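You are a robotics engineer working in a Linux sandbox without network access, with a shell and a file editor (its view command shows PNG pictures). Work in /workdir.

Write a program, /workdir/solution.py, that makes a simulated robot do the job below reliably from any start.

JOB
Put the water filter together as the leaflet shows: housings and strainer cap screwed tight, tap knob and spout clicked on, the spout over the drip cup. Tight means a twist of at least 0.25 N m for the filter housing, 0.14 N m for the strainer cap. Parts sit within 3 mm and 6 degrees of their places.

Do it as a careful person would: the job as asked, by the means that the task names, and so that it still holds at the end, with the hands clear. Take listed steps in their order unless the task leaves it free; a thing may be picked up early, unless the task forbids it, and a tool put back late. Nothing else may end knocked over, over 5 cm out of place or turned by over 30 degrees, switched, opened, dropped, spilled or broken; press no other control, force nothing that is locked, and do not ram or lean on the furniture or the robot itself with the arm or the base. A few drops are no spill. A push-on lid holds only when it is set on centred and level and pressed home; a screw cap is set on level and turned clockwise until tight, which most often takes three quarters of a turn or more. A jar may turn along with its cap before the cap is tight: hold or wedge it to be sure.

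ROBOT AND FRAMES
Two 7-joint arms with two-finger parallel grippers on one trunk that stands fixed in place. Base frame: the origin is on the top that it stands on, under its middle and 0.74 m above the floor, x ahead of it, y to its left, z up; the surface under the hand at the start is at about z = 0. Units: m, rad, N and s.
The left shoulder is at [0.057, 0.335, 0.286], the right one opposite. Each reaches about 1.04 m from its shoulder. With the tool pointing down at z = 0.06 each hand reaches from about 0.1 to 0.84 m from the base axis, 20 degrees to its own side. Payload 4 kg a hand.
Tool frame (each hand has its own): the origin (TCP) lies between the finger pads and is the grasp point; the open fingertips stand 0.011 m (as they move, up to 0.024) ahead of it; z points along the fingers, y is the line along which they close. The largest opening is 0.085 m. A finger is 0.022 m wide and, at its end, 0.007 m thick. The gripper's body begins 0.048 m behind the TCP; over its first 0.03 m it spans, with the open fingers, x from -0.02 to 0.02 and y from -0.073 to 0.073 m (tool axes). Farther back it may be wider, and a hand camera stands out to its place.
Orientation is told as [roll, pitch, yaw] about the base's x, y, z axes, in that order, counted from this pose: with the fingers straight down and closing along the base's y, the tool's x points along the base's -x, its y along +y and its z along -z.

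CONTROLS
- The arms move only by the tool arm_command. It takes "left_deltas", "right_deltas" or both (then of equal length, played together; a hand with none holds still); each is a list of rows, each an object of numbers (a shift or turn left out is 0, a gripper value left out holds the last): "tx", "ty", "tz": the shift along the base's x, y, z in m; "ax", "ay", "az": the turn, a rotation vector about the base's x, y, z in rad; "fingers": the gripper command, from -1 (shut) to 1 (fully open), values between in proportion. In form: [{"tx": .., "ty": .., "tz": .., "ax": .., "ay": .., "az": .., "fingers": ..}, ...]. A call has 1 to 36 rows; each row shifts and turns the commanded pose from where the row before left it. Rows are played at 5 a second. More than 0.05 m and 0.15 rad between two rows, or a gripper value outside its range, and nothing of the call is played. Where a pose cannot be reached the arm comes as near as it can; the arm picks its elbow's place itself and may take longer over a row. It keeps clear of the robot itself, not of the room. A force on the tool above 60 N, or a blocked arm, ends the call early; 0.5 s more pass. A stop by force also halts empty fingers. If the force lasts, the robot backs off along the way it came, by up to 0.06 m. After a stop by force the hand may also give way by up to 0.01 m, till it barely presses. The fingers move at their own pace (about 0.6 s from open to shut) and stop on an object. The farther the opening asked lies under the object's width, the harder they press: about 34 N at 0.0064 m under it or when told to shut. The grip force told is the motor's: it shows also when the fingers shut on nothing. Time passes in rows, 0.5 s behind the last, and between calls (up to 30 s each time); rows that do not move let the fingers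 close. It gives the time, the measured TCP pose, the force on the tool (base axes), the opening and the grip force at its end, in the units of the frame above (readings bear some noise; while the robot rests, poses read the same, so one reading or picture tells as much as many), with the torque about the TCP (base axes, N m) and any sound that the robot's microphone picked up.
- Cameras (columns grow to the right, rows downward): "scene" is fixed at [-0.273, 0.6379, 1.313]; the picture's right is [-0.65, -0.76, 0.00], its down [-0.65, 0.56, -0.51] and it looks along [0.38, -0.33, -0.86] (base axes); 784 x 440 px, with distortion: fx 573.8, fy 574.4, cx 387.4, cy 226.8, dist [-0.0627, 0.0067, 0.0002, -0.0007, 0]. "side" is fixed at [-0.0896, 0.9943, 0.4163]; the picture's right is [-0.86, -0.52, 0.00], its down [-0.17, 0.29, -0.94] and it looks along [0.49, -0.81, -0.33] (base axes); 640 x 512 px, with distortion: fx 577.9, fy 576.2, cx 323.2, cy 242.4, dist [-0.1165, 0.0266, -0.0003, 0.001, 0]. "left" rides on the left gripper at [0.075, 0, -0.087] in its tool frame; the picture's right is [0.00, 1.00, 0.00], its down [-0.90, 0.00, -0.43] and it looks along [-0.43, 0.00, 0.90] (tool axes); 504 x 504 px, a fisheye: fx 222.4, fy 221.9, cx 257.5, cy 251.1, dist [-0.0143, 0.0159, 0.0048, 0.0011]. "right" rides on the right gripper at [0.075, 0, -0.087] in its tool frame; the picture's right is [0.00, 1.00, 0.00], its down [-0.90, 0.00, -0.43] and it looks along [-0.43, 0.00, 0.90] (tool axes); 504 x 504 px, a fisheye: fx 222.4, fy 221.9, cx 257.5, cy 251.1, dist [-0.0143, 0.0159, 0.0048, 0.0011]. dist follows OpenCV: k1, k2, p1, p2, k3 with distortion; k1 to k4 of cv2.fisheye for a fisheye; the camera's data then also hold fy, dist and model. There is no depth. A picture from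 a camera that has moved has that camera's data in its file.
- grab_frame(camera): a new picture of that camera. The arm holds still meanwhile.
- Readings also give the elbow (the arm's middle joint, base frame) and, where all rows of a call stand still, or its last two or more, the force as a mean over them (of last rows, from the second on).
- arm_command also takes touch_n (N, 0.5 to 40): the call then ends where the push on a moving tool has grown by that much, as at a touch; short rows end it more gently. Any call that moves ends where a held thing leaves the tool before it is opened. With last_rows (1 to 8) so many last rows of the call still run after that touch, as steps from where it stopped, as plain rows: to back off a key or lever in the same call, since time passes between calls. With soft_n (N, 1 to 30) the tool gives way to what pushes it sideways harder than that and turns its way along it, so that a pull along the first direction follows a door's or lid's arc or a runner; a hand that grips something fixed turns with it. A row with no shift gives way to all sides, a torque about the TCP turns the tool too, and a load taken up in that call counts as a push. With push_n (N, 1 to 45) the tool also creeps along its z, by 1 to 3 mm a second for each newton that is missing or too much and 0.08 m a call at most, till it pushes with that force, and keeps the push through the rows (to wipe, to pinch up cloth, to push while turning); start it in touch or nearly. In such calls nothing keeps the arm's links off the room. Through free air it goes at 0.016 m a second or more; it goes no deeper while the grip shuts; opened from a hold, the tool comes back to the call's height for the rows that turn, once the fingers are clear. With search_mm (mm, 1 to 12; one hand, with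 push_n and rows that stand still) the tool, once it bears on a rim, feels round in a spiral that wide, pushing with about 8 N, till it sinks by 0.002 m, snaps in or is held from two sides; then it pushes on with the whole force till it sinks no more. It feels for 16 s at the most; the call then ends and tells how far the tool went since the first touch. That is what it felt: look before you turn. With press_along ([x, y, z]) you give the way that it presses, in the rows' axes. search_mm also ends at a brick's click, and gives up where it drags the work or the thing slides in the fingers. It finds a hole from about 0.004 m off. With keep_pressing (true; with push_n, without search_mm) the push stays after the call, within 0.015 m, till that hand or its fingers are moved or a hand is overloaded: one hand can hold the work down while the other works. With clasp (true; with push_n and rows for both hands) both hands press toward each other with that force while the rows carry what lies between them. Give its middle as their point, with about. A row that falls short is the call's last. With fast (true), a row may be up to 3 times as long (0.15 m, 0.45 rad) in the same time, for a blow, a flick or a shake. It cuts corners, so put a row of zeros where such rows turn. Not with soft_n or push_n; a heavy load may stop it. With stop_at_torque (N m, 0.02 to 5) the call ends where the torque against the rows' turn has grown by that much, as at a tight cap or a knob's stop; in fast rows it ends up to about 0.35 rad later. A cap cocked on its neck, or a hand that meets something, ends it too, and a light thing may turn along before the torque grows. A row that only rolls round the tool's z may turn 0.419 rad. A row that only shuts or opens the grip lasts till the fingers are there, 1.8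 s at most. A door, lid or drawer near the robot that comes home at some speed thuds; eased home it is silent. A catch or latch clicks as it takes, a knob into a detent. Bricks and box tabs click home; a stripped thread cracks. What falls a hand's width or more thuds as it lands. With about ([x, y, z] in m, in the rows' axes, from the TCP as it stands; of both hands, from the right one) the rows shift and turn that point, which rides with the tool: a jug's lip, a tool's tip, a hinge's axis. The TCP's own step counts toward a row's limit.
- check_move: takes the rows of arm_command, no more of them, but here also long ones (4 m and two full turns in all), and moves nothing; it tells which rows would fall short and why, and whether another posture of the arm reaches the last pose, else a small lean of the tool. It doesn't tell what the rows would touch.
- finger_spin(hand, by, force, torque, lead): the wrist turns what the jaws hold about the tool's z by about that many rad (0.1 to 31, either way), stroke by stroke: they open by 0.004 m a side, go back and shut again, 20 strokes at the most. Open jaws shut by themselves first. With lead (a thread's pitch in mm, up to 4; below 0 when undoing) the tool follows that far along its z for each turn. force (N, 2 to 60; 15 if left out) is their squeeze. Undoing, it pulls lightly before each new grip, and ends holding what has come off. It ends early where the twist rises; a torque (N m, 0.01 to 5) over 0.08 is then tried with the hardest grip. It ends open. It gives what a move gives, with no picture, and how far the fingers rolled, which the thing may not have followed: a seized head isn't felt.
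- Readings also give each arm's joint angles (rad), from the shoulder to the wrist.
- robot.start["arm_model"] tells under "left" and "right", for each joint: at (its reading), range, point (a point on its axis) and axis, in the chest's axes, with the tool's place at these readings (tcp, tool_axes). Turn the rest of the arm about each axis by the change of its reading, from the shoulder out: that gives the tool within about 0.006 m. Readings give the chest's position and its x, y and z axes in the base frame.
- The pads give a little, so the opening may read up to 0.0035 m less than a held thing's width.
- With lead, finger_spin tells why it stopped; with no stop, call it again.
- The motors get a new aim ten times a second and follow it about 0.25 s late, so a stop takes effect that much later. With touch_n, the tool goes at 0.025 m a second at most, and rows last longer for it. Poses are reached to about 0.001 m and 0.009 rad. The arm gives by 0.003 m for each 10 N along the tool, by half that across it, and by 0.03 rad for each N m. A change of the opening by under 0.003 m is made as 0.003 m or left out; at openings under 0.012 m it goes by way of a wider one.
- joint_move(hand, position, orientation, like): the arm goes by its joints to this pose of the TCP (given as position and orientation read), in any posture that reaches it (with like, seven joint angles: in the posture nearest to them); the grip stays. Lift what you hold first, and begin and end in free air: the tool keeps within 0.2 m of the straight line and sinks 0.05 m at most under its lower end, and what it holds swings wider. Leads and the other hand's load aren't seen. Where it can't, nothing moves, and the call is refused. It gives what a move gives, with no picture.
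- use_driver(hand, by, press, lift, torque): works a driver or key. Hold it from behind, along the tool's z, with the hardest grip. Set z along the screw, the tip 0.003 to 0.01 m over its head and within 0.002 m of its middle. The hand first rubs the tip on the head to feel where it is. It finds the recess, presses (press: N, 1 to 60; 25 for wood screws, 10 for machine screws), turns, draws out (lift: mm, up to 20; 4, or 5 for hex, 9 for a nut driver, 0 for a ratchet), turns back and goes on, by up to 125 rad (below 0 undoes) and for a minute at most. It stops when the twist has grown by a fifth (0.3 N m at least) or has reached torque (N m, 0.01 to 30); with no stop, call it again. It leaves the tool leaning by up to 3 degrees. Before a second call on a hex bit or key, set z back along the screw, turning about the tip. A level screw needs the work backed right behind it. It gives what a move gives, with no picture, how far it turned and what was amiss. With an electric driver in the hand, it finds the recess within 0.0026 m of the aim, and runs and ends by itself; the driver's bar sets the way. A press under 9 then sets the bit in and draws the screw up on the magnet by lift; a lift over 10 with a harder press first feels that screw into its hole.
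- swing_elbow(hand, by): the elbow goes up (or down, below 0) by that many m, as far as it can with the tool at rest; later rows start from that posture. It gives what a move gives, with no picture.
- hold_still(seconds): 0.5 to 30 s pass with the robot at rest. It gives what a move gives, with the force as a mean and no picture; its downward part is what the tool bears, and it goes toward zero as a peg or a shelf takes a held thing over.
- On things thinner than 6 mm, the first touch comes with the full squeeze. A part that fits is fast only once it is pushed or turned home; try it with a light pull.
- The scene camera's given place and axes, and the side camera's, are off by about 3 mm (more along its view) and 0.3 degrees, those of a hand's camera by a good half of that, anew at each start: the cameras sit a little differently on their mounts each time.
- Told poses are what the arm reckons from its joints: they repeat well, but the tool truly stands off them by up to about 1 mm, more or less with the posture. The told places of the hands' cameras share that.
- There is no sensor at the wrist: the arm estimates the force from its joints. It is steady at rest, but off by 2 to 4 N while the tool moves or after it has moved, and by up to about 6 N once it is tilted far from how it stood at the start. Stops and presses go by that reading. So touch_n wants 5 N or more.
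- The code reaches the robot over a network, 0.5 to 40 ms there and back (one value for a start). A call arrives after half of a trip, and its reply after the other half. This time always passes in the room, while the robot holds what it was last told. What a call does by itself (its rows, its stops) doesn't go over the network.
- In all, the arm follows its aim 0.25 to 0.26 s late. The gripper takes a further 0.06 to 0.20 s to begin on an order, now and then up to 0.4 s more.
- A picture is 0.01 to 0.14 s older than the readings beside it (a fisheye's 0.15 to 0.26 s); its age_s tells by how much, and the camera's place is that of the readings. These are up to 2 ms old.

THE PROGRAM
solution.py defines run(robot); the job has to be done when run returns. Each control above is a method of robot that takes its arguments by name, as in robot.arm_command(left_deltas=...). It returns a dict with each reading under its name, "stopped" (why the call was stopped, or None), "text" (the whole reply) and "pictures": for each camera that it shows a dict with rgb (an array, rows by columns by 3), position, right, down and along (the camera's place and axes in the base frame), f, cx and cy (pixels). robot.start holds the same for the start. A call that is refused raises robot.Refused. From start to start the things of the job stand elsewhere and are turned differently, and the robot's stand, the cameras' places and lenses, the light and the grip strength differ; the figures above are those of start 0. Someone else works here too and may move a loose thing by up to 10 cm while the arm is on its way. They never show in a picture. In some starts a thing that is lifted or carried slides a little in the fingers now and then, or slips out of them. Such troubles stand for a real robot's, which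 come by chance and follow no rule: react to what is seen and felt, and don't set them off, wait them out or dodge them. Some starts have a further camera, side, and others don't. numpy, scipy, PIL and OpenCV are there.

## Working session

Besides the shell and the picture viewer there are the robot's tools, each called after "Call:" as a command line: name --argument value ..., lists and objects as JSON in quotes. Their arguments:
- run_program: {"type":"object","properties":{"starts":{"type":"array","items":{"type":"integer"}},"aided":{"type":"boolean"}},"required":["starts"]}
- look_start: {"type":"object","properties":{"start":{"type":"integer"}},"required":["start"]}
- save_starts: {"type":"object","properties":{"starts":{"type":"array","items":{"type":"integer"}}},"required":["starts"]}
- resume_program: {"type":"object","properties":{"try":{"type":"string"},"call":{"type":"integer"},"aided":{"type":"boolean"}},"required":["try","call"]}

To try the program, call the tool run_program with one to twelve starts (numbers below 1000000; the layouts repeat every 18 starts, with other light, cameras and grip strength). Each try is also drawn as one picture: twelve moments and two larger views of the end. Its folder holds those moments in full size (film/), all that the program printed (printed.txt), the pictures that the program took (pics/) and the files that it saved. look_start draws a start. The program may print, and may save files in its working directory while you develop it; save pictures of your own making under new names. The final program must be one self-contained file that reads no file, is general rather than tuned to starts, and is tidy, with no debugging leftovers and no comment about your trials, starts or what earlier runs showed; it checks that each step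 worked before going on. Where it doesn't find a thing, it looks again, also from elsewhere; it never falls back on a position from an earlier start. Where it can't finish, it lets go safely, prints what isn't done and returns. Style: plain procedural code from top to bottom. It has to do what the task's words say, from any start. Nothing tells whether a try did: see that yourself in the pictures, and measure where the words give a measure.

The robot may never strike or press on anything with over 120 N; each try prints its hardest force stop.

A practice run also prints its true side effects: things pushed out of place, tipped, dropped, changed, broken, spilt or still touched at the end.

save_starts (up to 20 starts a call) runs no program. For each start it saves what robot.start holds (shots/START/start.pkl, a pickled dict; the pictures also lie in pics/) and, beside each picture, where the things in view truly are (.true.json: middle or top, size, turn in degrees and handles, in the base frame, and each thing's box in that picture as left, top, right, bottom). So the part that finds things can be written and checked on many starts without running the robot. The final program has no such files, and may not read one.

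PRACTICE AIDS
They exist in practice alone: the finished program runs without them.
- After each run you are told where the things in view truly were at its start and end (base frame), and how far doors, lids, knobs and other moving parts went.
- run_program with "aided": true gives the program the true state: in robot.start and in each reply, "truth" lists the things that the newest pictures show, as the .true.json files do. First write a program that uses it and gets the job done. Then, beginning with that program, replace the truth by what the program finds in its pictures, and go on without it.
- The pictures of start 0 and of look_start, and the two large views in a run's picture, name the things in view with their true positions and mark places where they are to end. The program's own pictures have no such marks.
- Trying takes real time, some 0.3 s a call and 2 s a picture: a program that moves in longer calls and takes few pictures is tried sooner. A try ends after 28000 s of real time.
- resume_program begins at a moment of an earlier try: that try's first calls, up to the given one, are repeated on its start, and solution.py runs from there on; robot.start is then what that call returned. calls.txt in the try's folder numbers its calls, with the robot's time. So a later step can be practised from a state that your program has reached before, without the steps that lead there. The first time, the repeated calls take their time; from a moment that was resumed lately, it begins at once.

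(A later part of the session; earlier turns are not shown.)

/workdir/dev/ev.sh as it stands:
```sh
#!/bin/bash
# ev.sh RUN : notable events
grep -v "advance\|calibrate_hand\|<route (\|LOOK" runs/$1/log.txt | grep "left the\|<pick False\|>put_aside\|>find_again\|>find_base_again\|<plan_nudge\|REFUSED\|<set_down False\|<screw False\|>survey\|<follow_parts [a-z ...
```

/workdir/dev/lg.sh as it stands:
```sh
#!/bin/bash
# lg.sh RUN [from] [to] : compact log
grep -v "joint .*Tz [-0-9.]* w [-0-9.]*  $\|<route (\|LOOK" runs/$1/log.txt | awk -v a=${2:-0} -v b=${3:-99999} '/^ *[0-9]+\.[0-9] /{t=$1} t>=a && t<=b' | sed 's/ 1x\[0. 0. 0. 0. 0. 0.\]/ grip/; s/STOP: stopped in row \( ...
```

View /workdir/dev/a.png

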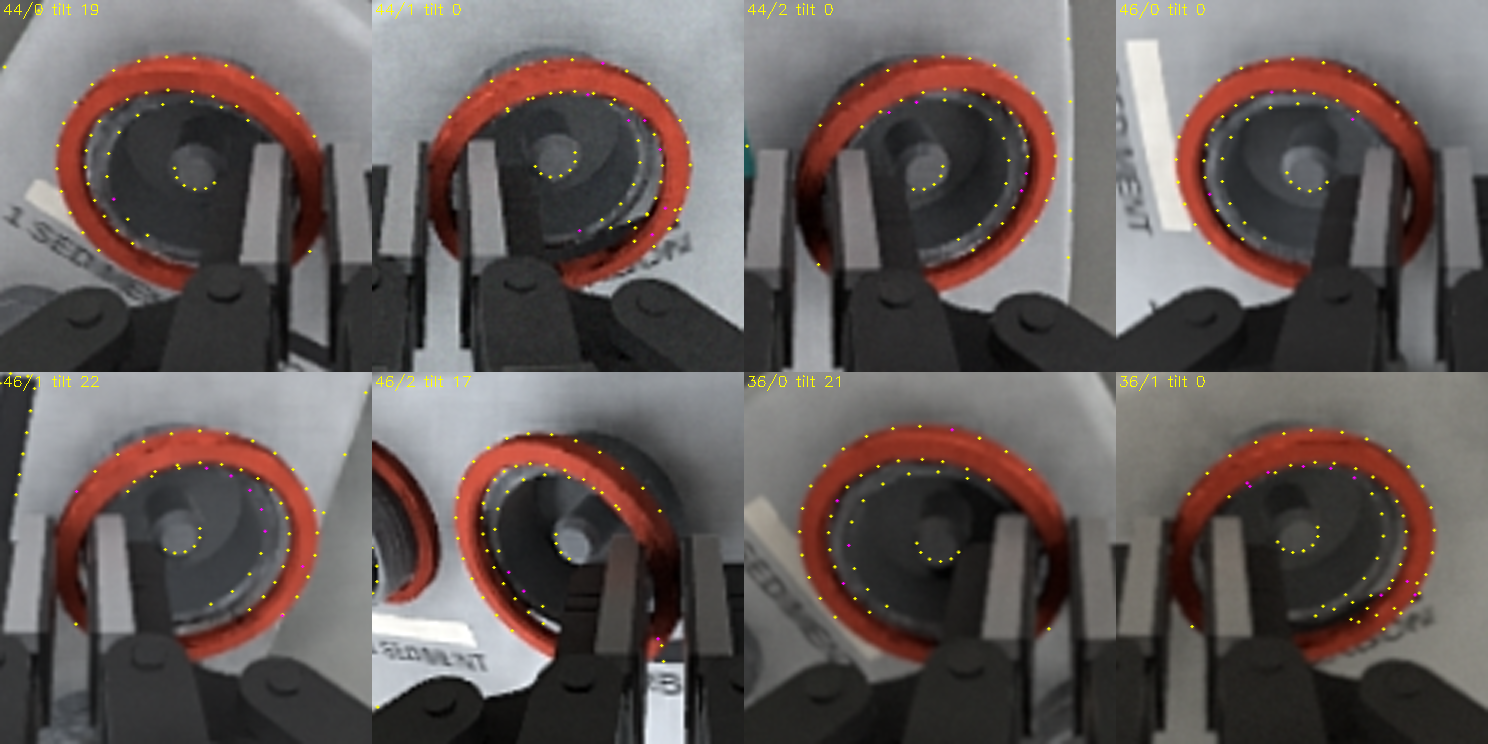

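```bash
cd /workdir; grep -h "<sits.*ring@" runs/02[3-6]_start*/log.txt | sed -E 's/.*tilt [0-9.]+\/([0-9]+) m([0-9.-]+).*/\1 \2/' | awk '{k=($1>5&&$1<175)?"hung":"flat"; a[k]=a[k]" "$2} END{for(k in a) print k, a[k]}' | while read k r; do echo $k $(echo $r | tr ' ' '\n' | sort -n | sed 's/^0//'); done; W=130 dev/ev.sh 026_start42 | head -40; echo; W=150 dev/lg.sh 026_start49 481 560 | head -40
```

```text
flat .24 .24 .25 .26 .26 .27 .27 .27 .28 .28 .29 .53 .55 .55 .55 .55 .57 .57 .57 .57 .57 .58 .58 .58 .58 .58 .58 .58 .59 .59 .59 .59 .59 .59 .59 .59 .60 .60 .60 .60 .60 .60 .60 .60 .60 .60 .61 .61 .61 .61 .61 .61 .61 .61 .61 .61 .61 .61 .62 .62 .62 .62 .62 .62 .62 .62 .62 .62 .62 .63 .63 .63 .63 .63 .63 .63 .63 .63 .63 .63 .63 .63 .63 .63 .64 .64 .64 .64 .64 .64 .64 .64 .64 .64 .64 .64 .64 .64 .64 .65 .65 .65 .65 .65 .65 .65 .65 .65 .65 .65 .65 .65 .65 .65 .65 .65 .66 .66 .66 .66 .66 .66 .66 .66 .66 .66 .66 .66 .66 .66 .66 .67 .67 .67 .67 .67 .67 .67 .67 .67 .67 .67 .67 .67 .67 .67 .67 .67 .67 .67 .67 .67 .67 .67 .67 .67 .67 .68 .68 .68 .68 .68 .68 .68 .68 .68 .68 .68 .68 .68 .68 .68 .68 .68 .69 .69 .69 .69 .69 .69 .69 .69 .69 .69 .69 .70 .70 .70 .70 .70 .70 .70 .70 .70 .70 .70 .70 .70 .70 .70 .70 .70 .70 .70 .70 .70 .71 .71 .71 .71 .71 .71 .71 .71 .71 .71 .71 .71 .71 .71 .71 .71 .71 .72 .72 .72 .72 .73 .73 .73 .73 .73 .73 .73 .73 .73 .73 .74 .74 .74 .74 .74 .74 .74 .74 .74 .75 .75 .75 .75 .75 .75 .75 .75 .75 .75 .75 .75 .75 .75 .75 .75 .75 .75 .76 .76 .76 .76 .76 .77 .77 .77 .77 .77 .77 .77 .77 .77 .77 .78 .78 .78 .78 .78 .79 .79 .79 .80 .80 .80 .80 .80 .80 .80 .81 .81 .81 .81 .81 .81 .82 .82 .82 .85 .88
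hung .05 .31 .33 .34 .35 .37 .39 .40 .41 .42 .43 .46 .47 .47 .47 .47 .48 .48 .48 .48 .49 .49 .49 .49 .49 .49 .50 .50 .51 .51 .51 .52 .52 .53 .53 .53 .53 .54 .54 .55 .55 .55 .56 .57 .57 .57 .57 .57 .60
 164.4 >find_again ring
 195.2 <find_parts (ring) ring@[ 250. -416. 13.] err [-0.8 -0.1 -2.5] tilt 0.3/0 m0.92 
 195.2 <pick False [cpu 1.8]
 235.7 #98 r 5x[ 0. 0.4 24.1 -0.1 0.1 -0. ] {'touch_n': 12} -> [239.9 230. 51. ] F [-0.4 -1.5 -0.9] Tz -0.17 w 0.0 STOP: stopped i
 238.4 <put False 
 238.4 >put_aside ring right
 258.4 >survey (view,view,view)
 328.5 <find_parts (ring) ring@[244. 262. 15.] err [-0.1 -0.6 -0.3] tilt 0.3/0 m0.87 [cpu 1.4]
 365.0 >find_again ring
 395.2 <find_parts (ring) ring@[ 251. -415. 15.] err [-0.3 -0.5 -0.4] tilt 0.0/0 m0.73 
 395.2 <pick False [cpu 1.4]
 421.0 >find_again ring
 449.7 <find_parts (ring) ring@[251. 171. 15.] err [1.2 0.5 0.4] tilt 0.2/0 m0.91 
 449.7 <pick False [cpu 1.2]
 508.0 #240 l 1x[ 0.1 0.7 20.7 0.3 0. 0.1] -> [ 414.3 -199.7 91.6] F [ 0.5 -0.4 0.2] Tz -0.06 w 48.5 STOP: stopped in row 1 (left 
 515.4 <press_ring False 
 516.4 >find_again ring
 545.5 <find_parts (ring) ring@[ 413. -204. 41.] err [ 0.1 -0.9 2.4] tilt 1.1/0 m0.74 
 613.3 #293 r 6x[ -0. -0.2 -22. 0.3 0.1 -0.1] {'touch_n': 7} -> [ 328.8 -175.2 90.6] F [ 0.1 1. -1. ] Tz -0.03 w 0.0 STOP: stopped
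 620.4 <put False 
 620.4 >put_aside ring right
 643.5 >survey (view,view,view)
 708.9 <find_parts (ring) ring@[ 349. -193. 52.] err [ 0.3 -1.3 0.6] tilt 27.3/27 m0.84 [cpu 2.7]
 737.7 >find_again ring
 767.6 >survey (view,view,view)

 481.4 <follow_base True base@[ 342. -173. 30.] err [-0.1 0.7 0.8] tilt 0.1/0 yaw -90.5/-91.0 m0.87 
 481.4 <sits True ring@[ 376. -214. 39.] err [0.5 0.4 0.2] tilt 0.1/0 m0.64 
 481.4 <finish None 
 481.4 <advance True 
 481.4 >advance 13
 481.4 <plan_move (0.07418,right,<[ 437.5 -578.3 115.9] 2deg>,0.01,None) 
 481.4 FAKE SLIDE 10.6 mm -9.5 deg
 481.4 >pick spou right <[ 439.6 -578.1 126.4] 7deg> 0.01
 481.4 >calibrate_hand right
 481.4 <calibrate_hand None True [ 0.5 -0.1 -2.7] [1. 0.9 0.3] 
 487.9 #272 r grip -> [ 445.9 -578.4 175.7] F [ 0.7 1.8 -0.2] Tz -0.04 w 34.5 
 488.9 <follow_parts None spou@[ 404. -580. 70.] err [ 1.1 0.3 -0.6] tilt 2.0/2 m0.54 
 489.7 #275 r 1x[ 2.2 -0.9 0.2 -0.1 0.1 -3. ] -> [ 448.5 -578.9 175.8] F [-1.3 0.8 -0.4] Tz 0.04 w 34.5 
 492.2 #276 r 10x[ -6.9 -0.3 -49.4 0. 0.1 0.3] {'touch_n': 7} -> [ 441.3 -578.6 127.4] F [ 0.1 -0.7 1.5] Tz 0.16 w 34.5 
 493.3 #277 r grip -> [ 441.3 -578.7 127.4] F [ 0.6 -1. 1. ] Tz 0.17 w 9.9 
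 495.0 #278 r 6x[ 0. 0.1 25. 0. 0. 0. ] {'touch_n': 12} -> [ 441.1 -578.8 152.2] F [ 0.1 1. -1.7] Tz -0.15 w 0.3 
 495.4 #279 r 7x[ 0.2 0.2 121.9 0. 0. 0. ] -> [ 441.2 -578.9 153.3] F [-0.1 0.7 -2.1] Tz -0.18 w 0.0 STOP1 the held thing left the tool; the commanded
 495.4 <pick True 
 495.4 >put spou right <[ 382.7 -303.7 38.1] 0deg> <[130. 42. 37.5] 0deg>
 495.4 <put False 
 495.4 >put_aside spou right
 495.4 >let_go right
 496.1 #280 r 1x[ 0. 0. 20.7 0. 0. 0. ] -> [ 440.9 -578.7 174.3] F [ 0.1 0.8 -1.7] Tz -0.15 w 0.0 
 496.1 <let_go None 
 518.0 >survey (view,view,view)
```

```bash
cd /workdir; wc -l src/*.py; cat dev/build.sh; ls dev runs | head -150
```

```text
  200 src/a_core.py
  151 src/b_things.py
  271 src/c_vision.py
  205 src/d_find.py
  182 src/e_move.py
  208 src/g_plan.py
  223 src/h_look.py
  411 src/j_job.py
 1851 total
#!/bin/bash
# build.sh            -> clean solution.py ;  build.sh '{start:[steps]}' -> with the debug tail
cd /workdir
python - "$@" <<'PY'
import glob,sys
s='\n\n\n'.join(open(f).read().strip('\n') for f in sorted(glob.glob('src/[a-y]_*.py')))+'\n'
if len(sys.argv)>1: s+='\n_ONLY = '+sys.argv[1]+'\n'+open('dev/z_debug.py').read()
open('solution.py','w').write(s); compile(s,'solution.py','exec'); print(s.count('\n'),'lines')
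PY
dev:
a.png
all.txt
b.png
ba.py
ba2.py
basefit.pkl
build.sh
c.png
crop.py
drops.py
e1.py
e10.py
e11.py
e12.py
e13.py
e2.py
e3.py
e4.py
e5.py
e6.py
e7.py
e8.py
e9.py
ed.py
ev.sh
kin.py
lay.py
leaf.png
leaf.py
lg.sh
lib0.py
lib1.py
m1.py
m2.py
mk.sh
off.py
ov.py
rep.py
s1.py
scene0.png
scene1.png
scene2.png
sheet.py
sp.py
sv.py
t1.py
t10.py
t11.py
t12.py
t13.py
t14.py
t15.py
t1b.py
t2.py
t20.py
t21.py
t22.py
t23.py
t24.py
t25.py
t26.py
t27.py
t28.py
t29.py
t3.py
t30.py
t31.py
t32.py
t33.py
t34.py
t35.py
t36.py
t37.py
t38.py
t39.py
t4.py
t40.py
t41.py
t42.py
t43.py
t44.py
t45.py
t46.py
t47.py
t48.py
t49.py
t5.py
t50.py
t51.py
t52.py
t53.py
t54.py
t55.py
t56.py
t57.py
t58.py
t59.py
t6.py
t60.py
t7.py
t8.py
t9.py
trk.py
trk2.py
ut.py
v.py
white.pkl
x_drop.py
z_debug.py

runs:
002_start0
003_start0
004_start0
005_start12
006_start12
007_start12
008_start12
009_start12
010_start12
011_start12
012_start0
012_start1
012_start13
012_start14
012_start15
012_start8
013_start10
013_start11
013_start12
013_start16
013_start17
013_start2
013_start3
013_start4
013_start5
013_start6
013_start7
013_start9
014_start12
015_start12
015_start30
015_start48
016_start12
016_start30
017_start12
018_start0
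018_start12
018_start3
```

```bash
cd /workdir; cat src/a_core.py src/b_things.py
```

```text
"""Puts the water filter together, step by step as on its leaflet.

Both hand cameras survey the table. Every thing is found by fitting its outline to the pictures,
and is looked at again just before it is gripped, while it is held and after it is let go.
"""
import itertools

import cv2
import numpy as np
from scipy.spatial.transform import Rotation

X, Y, Z = np.eye(3)
HANDS = ('left', 'right')
DOWN = np.diag([-1., 1., -1.])
FLIP = np.diag([1., -1., -1., 1.])
OPEN = .0853

# What is known of the robot and the room; run() fills it.
W = {}


# ---------------------------------------------------------------- geometry

def unit(v):
    return v / (np.linalg.norm(v, axis=-1, keepdims=True) + 1e-12)


def spin(axis, angle):
    """Rotation matrices about one axis, for any array of angles."""
    cross = np.cross(np.eye(3), axis)
    angle = np.asarray(angle, float)[..., None, None]
    return np.eye(3) + np.sin(angle) * cross + (1 - np.cos(angle)) * (cross @ cross)


def turn(vector):
    return Rotation.from_rotvec(vector).as_matrix()


def turn_between(a, b):
    return Rotation.from_matrix(b @ a.T).as_rotvec()


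def circle(n):
    return np.arange(n) * 2 * np.pi / n


def pose(p=(0, 0, 0), R=np.eye(3)):
    """4 x 4 poses from positions and rotations, which may be stacked."""
    p = np.asarray(p, float)
    T = np.zeros(np.broadcast_shapes(p.shape[:-1], R.shape[:-2]) + (4, 4))
    T[..., :3, :3], T[..., :3, 3], T[..., 3, 3] = R, p, 1
    return T


def carry(T, points):
    """Points given in the frame T, in the frame that T is given in."""
    return np.asarray(points, float) @ np.swapaxes(T[..., :3, :3], -1, -2) + T[..., None, :3, 3]


def shifted(T, shift):
    moved = T.copy()
    moved[..., :3, 3] += shift
    return moved


def raised(T, height):
    return shifted(T, np.multiply.outer(height, Z))


def backed(T, distance):
    """Tool poses drawn back along the fingers."""
    return shifted(T, -T[..., :3, 2] * np.asarray(distance)[..., None])


def apart(a, b):
    return np.linalg.norm(a[..., :3, 3] - b[..., :3, 3], axis=-1)


def box(centre, half, R=np.eye(3)):
    return pose(centre, R), np.array(half, float)


def rod(a, b, radius):
    a, b = np.array(a, float), np.array(b, float)
    axis = unit(b - a)
    side = unit(np.cross(axis, (.3, .5, .7)))
    frame = pose((a + b) / 2, np.c_[side, np.cross(axis, side), axis])
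    return frame, np.array([radius, np.linalg.norm(b - a) / 2])


def post(x, y, low, high, radius):
    return rod((x, y, low), (x, y, high), radius)


def gap(points, solids, far=.12):
    """Distance from each point to the nearest box or rod, negative inside; capped at far."""
    flat = points.reshape(-1, 3).astype(np.float32)
    nearest = np.full(len(flat), far, np.float32)
    for T, half in solids:
        extent = np.abs(T[:3, :3]) @ half[[0, -2, -1]] + far
        near = np.flatnonzero(np.abs(flat[:, 1] - T[1, 3]) < extent[1])
        near = near[(np.abs(flat[near, 0] - T[0, 3]) < extent[0]) & (flat[near, 2] - T[2, 3] < extent[2])]
        local = np.abs(T[:3, :3].T @ (flat[near] - T[:3, 3]).T)
        if len(half) == 2:
            local = np.stack([np.hypot(local[0], local[1]), local[2]])
        out = local - half[:, None]
        distance = np.sqrt((np.maximum(out, 0) ** 2).sum(0)) + np.minimum(out.max(0), 0)
        nearest[near] = np.minimum(nearest[near], distance)
    return nearest.reshape(points.shape[:-1])


# ---------------------------------------------------------------- the robot's build

UPPER_ARM, FOREARM, WRIST, CAMERA = .4208, .3143, .3095, (.075, 0, -.087)
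TRUNK = [post(0, 0, 0, .09, .05), box((-.022, 0, .101), (.099, .032, .013)),
         rod((0, 0, .11), (-.19, 0, .84), .019), post(.06, .33, 0, .34, .05), post(.06, -.33, 0, .34, .05)]


def load_arms(start):
    chest = np.array(start['chest position'])
    W['arm'] = {}
    for hand, side in zip(HANDS, (1, -1)):
        model = start['arm_model'][hand]
        axes = Rotation.from_matrix(np.array(model['tool_axes']).T).as_matrix()
        W['arm'][hand] = dict(at=np.array(model['at']), range=np.array(model['range']),
                              point=chest + model['point'], axis=unit(np.array(model['axis'])),
                              tool=pose(chest + model['tcp'], axes), side=side,
                              shoulder=chest + (.06, .33 * side, 0),
                              sign=np.array([-side, 1, side, 1, side, 1, side]))


def forward(hand, q):
    """The tool's pose and the elbow's place for stacked joint angles."""
    arm = W['arm'][hand]
    T = np.eye(4)
    for i, (point, axis) in enumerate(zip(arm['point'], arm['axis'])):
        R = spin(axis, q[..., i] - arm['at'][i])
        T = T @ pose(point - R @ point, R)
        if i == 3:
            elbow = carry(T, [point])[..., 0, :]
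    return T @ arm['tool'], elbow


def inverse(hand, T):
    """Joint angles with the elbow up, and how far they keep from their limits (below 0: out of reach)."""
    arm = W['arm'][hand]
    R, aim = T[..., :3, :3], T[..., :3, 3]
    for _ in range(3):
        d = aim - WRIST * R[..., 2] - arm['shoulder']
        bend = np.arccos(np.clip(((d * d).sum(-1) - UPPER_ARM ** 2 - FOREARM ** 2) / (2 * UPPER_ARM * FOREARM), -1, 1))
        pan = np.arctan2(d[..., 1], d[..., 0])
        lean = (np.arctan2(np.hypot(d[..., 0], d[..., 1]), d[..., 2])
                - np.arctan2(FOREARM * np.sin(bend), UPPER_ARM + FOREARM * np.cos(bend)))
        rest = np.swapaxes(spin(Z, pan) @ spin(Y, lean + bend), -1, -2) @ R @ np.diag([-1., -1., 1.])
        flip = np.where(rest[..., 0, 2] < 0, -1, 1)
        q = arm['sign'] * np.stack([pan, lean, 0 * pan, bend,
                                    np.arctan2(flip * rest[..., 1, 2], flip * rest[..., 0, 2]),
                                    flip * np.arccos(np.clip(rest[..., 2, 2], -1, 1)),
                                    np.arctan2(flip * rest[..., 2, 1], -flip * rest[..., 2, 0])], -1)
        miss = T[..., :3, 3] - forward(hand, q)[0][..., :3, 3]
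        aim = aim + miss
    slack = np.minimum(q - arm['range'][:, 0], arm['range'][:, 1] - q).min(-1)
    return q, np.minimum(slack, bend - .35) - (np.linalg.norm(miss, axis=-1) > .003)


def tip(width):
    """How far the fingertips stand ahead of the TCP at this opening."""
    return .024 - .057 * (.995 - np.sqrt(1 - (width / .114 - .1) ** 2))


def finger_balls(width):
    """Balls (x, y, z, radius in the tool frame) that cover the two finger pads."""
    y, z = width / 2, tip(width)
    balls = [(x, y + out, z, 0) for x in (-.011, .011) for out in (0, .007)]
    balls += [(x, y + .0035, z - .0035, .0035) for x in (-.0075, 0, .0075)]
    balls += [(x, y + r, z - back, r) for x in (-.0065, .0065) for back, r in ((.011, .005), (.02, .0055), (.029, .0065))]
    return np.array(balls + [(a, -b, c, r) for a, b, c, r in balls])


def hand_balls(width):
    """Balls that cover the finger links, the gripper's body, the camera and the wrist."""
    y, z, wide = width / 2, tip(width), width / OPEN
    knuckle, crank = np.array([y + .017, z - .051]), np.array([.053 + .006 * wide, -.064 - .024 * wide])
    balls = [(x, *place, .0145) for x in (-.004, .004) for place in (knuckle, (knuckle + crank) / 2, crank)]
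    balls += [(0, y + .008, z - .041, .011), (0, .022, -.068, .021), (0, .03, -.092, .024),
              (-.05, .009, -.094, .015), (-.05, .009, -.11, .015), (.055, .026, -.152, .022), (.079, .006, -.1, .023)]
    balls += [(a, -b, c, r) for a, b, c, r in balls]
    balls += [(0, 0, -.068, .021), (.05, 0, -.125, .022), (0, 0, -.122, .042)]
    return np.array(balls + [(0, 0, back, .048) for back in (-.16, -.195, -.23, -.27, -.31)])


def robot_balls(hand, q, balls):
    """Centres and radii of the given tool-frame balls and of balls along the arm, for stacked joint angles."""
    T, elbow = forward(hand, q)
    wrist = T[..., :3, 3] - WRIST * T[..., :3, 2]
    links = [end[..., None, :] + np.linspace(first, 1, 6)[:, None] * (elbow - end)[..., None, :]
             for end, first in ((W['arm'][hand]['shoulder'], .36), (wrist, .16))]
    return np.concatenate([carry(T, balls[:, :3]), *links], -2), np.r_[balls[:, 3], [.058] * 12]


# ---------------------------------------------------------------- the things

# Weights on the logarithms of red, green and blue: the sum drops by about 1 on leaving that colour.
WHITE, PALE, BLACK, GREY = (0, 0, 2.5), (0, 0, 5), (0, -1.4, 0), (0, -2.5, 0)
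RED, TEAL, BLUE, BRASS, GREEN = (1.6, -1.6, 0), (-1.3, .6, .7), (-.6, -1.6, 2.2), (5, 1, -6), (-4, 8, -4)
PAPER, CHROME = (4, 0, 0), (4, -8, 4)


def outline(points, tangent, colour, face=(0, 0, 0), wall=(0, 0, 0), radius=0):
    """Rows of point, tangent, face normal, wall normal, colour and radius.

    A row is an edge in a picture if just one of face and wall is turned to the camera;
    a row with a radius is the side of a tube and always is.
    """
    return np.hstack([np.broadcast_to(np.array(a, float), (len(points), 3)) for a in (points, tangent, face, wall, colour)]
                     + [np.full((len(points), 1), radius)])


def rim(x, y, z, radius, colour, up=1, solid=True, n=28):
    """A circle with the colour inside it, or outside it if the radius is negative."""
    out = spin(Z, circle(n)) @ X
    return outline((x, y, z) + abs(radius) * out, np.sign(radius) * up * np.cross(Z, out), colour, up * Z, out * solid)


def tube(points, radius, colour):
    tangent = unit(np.gradient(points, axis=0))
    return np.vstack([outline(points, way * tangent, colour, radius=radius) for way in (1, -1)])


def drum(low, high, radius, colour):
    axis = np.linspace((0, 0, low + .003), (0, 0, high - .003), max(2, int((high - low) / .006)))
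    rounded = radius - .0003
    return np.vstack([rim(0, 0, high, rounded, colour), rim(0, 0, low, rounded, colour, -1), tube(axis, radius, colour)])


def hoop(z, half, radius, colour):
    """A band around a drum, of which only the near half shows."""
    out, sides = spin(Z, circle(16)) @ X, np.outer(z + np.linspace(-.8, .8, 2 + int(half / .003)) * half, Z)
    return np.vstack([tube(sides, radius, colour)]
                     + [outline((z + up * half) * Z + radius * out, up * np.cross(Z, out), colour, wall=out) for up in (1, -1)])


def panel(x, y, z, half_x, half_y, colour, step, solid=False):
    rows = []
    for out, along in ((X, Y), (Y, -X), (-X, -Y), (-Y, X)):
        depth, length = np.abs([out, along]) @ (half_x, half_y, 0)
        offsets = np.linspace(-1, 1, max(2, int(2 * length / step)))[:, None] * (length - min(step, length) / 2)
        rows.append(outline((x, y, z) + out * depth + offsets * along, along, colour, Z, out * solid))
    return np.vstack(rows)


def reframe(rows, T):
    return np.hstack([carry(T, rows[:, :3]), (rows[:, 3:12].reshape(-1, 3) @ T[:3, :3].T).reshape(-1, 9), rows[:, 12:]])


def round_part(radius, length, rows, sure, **more):
    """sure: from this match on a picture surely shows it. holds: stretches of its axis to grip, with the width there."""
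    half = length / 2
    return dict(dict(radius=radius, half=half, outline=np.vstack(rows), sure=sure, solids=[post(0, 0, -half, half, radius)],
                     holds=[(max(-half, half - .023), half, 2 * radius)], opening=2 * radius + .011), **more)


def cartridge(colour, hole, sure):
    holes = [rim(0, 0, end * .047, .007, hole, end, False, 12) for end in (1, -1)]
    return round_part(.017, .095, [drum(-.047, .047, .0167, colour), *holes], sure, either_way=True)


# Places on the base, in its own frame: x runs along it, and z counts from the table.
DECK = .036
SOCKETS = [(x, .034) for x in (-.12, -.04, .04)]
NECK, TAP, CUP_RING, SPOUT_SOCKET = (-.12, -.05), (.04, -.05), (.13, -.038), (.13, .042)

# The spout's own frame stands at the foot of its stem, and its outlet lies toward -x.
GOOSENECK = np.array([(0, 0, z) for z in np.arange(.06, .1, .006)]
                     + [(-.03 + .03 * np.cos(a), 0, .101 + .03 * np.sin(a)) for a in np.linspace(0, np.pi / 2, 8)]
                     + [(x, 0, .131) for x in np.arange(-.036, -.062, -.006)]
                     + [(-.065 - .015 * np.sin(a), 0, .116 + .015 * np.cos(a)) for a in np.linspace(0, np.pi / 2, 5)]
                     + [(-.08, 0, z) for z in (.11, .104, .098)])
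# A finger that went under the spout's neck would hook it on the way up.
ARCH = box((-.04, 0, .068), (.047, .008, .068))
SPOUT_ON_TRAY = pose((.101, -.06, .004), spin(Y, -.035))
BOARD = pose((.0765, 0, .1325), spin(Y, -np.pi / 3))

# A part's own frame stands at its middle, with z up as it is fitted.
KINDS = {
    'ring': round_part(.0275, .005, [tube(spin(Z, circle(32)) @ X * .025, .003, RED)], .5, either_way=True, opening=.015),
    'sediment cartridge': cartridge(WHITE, BLACK, .55),
    'carbon cartridge': cartridge(BLACK, GREY, .6),
    'mineral cartridge': cartridge(TEAL, BLACK, .45),
    'housing': round_part(.027, .106, [drum(.031, .053, .0272, PALE), drum(-.053, -.035, .0272, PALE),
                                       rim(0, 0, -.053, -.0225, PALE, -1, False)], .64,
                          opaque=[post(0, 0, .034, .05, .03)], mouth=(-1, .0225, .15)),
    'strainer': round_part(.0085, .032, [hoop(z, .0015, .0085, BRASS) for z in (-.013, 0, .013)], .35,
                           either_way=True, holds=[(-.016, .016, .017)], opening=.025,
                           blurred=hoop(0, .0145, .0088, BRASS), mapped=rim(0, 0, -.006, .011, BRASS, solid=False)),
    'cap': round_part(.018, .03, [drum(-.0145, .0147, .0179, BLACK)], .6, mouth=(-1, .0135, .33)),
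    'knob': round_part(.016, .022, [drum(-.0105, .011, .0157, BLUE)], .5, mouth=(-1, .0035, .2)),
    'cup': round_part(.024, .024, [rim(0, 0, end * .012, radius, WHITE, end, False) for end, radius in ((1, .024), (1, -.0205), (-1, .024))],
                      .52, mouth=(1, .0205, .13), side=drum(-.012, .012, .024, WHITE)),
    'spout': dict(outline=np.vstack([tube(GOOSENECK, .0044, CHROME), drum(.02, .054, .0105, CHROME)[28:],
                                     rim(0, 0, .0535, .0108, CHROME, solid=False, n=48)]),
                  side=np.vstack([tube(GOOSENECK, .0044, CHROME), tube(np.outer(np.linspace(.003, .016, 4), Z), .0055, CHROME),
                                   drum(.019, .054, .0105, CHROME)[::2], tube(np.outer(np.linspace(.022, .05, 5), Z), .0105, CHROME)]),
                  radius=.011, half=.068, sure=.4, holds=[(.08, .107, .01), (.02, .052, .022)], opening=.034,
                  solids=[post(0, 0, 0, .056, .0115), post(0, 0, .056, .12, .006), post(-.08, 0, .09, .13, .006),
                          rod((0, 0, .11), (-.02, 0, .131), .007), rod((-.015, 0, .131), (-.08, 0, .131), .006)]),
    'base': dict(outline=np.vstack([panel(0, 0, DECK - .0037, .1667, .0771, PALE, .016, True),
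                                    panel(-.04, -.0052, DECK, .0257, .0037, BLACK, .005),
                                    panel(.04, -.0052, DECK, .0257, .0037, TEAL, .005),
                                    *[rim(*place, .0536, .0182, GREY, solid=False, n=20) for place in SOCKETS],
                                    *[rim(*place, .0497, .0046, WHITE, n=12) for place in SOCKETS],
                                    rim(*NECK, .0575, .0092, GREY, solid=False, n=16),
                                    rim(*CUP_RING, .0388, .028, GREY),
                                    rim(*SPOUT_SOCKET, .052, .0064, BLACK, solid=False, n=16)]),
                 solids=[box((0, 0, DECK / 2), (.1675, .0775, DECK / 2)), *[post(*s, DECK, .054, .022) for s in SOCKETS],
                         post(*NECK, DECK, .058, .014), post(*TAP, DECK, .048, .004), post(*CUP_RING, DECK, .041, .0285),
                         post(*SPOUT_SOCKET, DECK, .053, .011)]),
    'tray': dict(outline=panel(0, 0, .012, .14, .11, GREEN, .016),
                 solids=[box((0, 0, .002), (.14, .11, .002))]
                 + [box((s * .138, 0, .006), (.002, .11, .006)) for s in (1, -1)]
                 + [box((0, s * .108, .006), (.14, .002, .006)) for s in (1, -1)]),
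    'rails': dict(solids=[box((0, side * .009, .0085), (.031, .002, .0045)) for side in (1, -1)]),
    'leaflet': dict(outline=reframe(np.vstack([panel(0, 0, 0, .153, .21, PAPER, .025),
                                               panel(-.1075, -.1005, 0, .0345, .0755, GREY, .008)]), BOARD),
                    solids=[(BOARD @ pose((0, 0, -.06)), np.array([.155, .212, .062])), box((.12, 0, .02), (.09, .212, .02))]),
}


# The leaflet's steps: the part, what it is called, and its pose on the base when it is set on.
STEPS = ([('ring', f'sealing ring {n}', pose((*place, .0385))) for n, place in enumerate(SOCKETS, 1)]
         + [(f'{name} cartridge', f'{name} cartridge', pose((*place, .0835)))
            for name, place in zip(('sediment', 'carbon', 'mineral'), SOCKETS)]
         + [('housing', f'housing {n}', pose((*place, .103))) for n, place in enumerate(SOCKETS, 1)]
         + [('strainer', 'mesh strainer', pose((*NECK, .052))), ('cap', 'strainer cap', pose((*NECK, .064))),
            ('knob', 'tap knob', pose((*TAP, .051))), ('cup', 'drip cup', pose((*CUP_RING, .048))),
            ('spout', 'spout', pose((*SPOUT_SOCKET, .0375), spin(Z, np.pi / 2)))])

# Pitch of each thread and the twist that shows that it is tight; both have the same number of turns.
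THREADS, TURNS = {'housing': (.003, .45), 'cap': (.002, .33)}, 3
CLICKS = ('knob', 'spout')
# How far above its seat a part is let go, where the fingers cannot follow it down.
LET_GO = {'ring': .024, 'strainer': .004}
# A part with a shallow seat that stays higher than this has landed on the seat's rim.
SHORT = {'ring': .003, 'housing': .003, 'cup': .003, 'knob': .004, 'cap': .005}


def solids_of(things, kinds=KINDS):
    return [(thing['pose'] @ T, half) for thing in things if thing['kind'] in kinds
            for T, half in KINDS[thing['kind']]['solids']]
```

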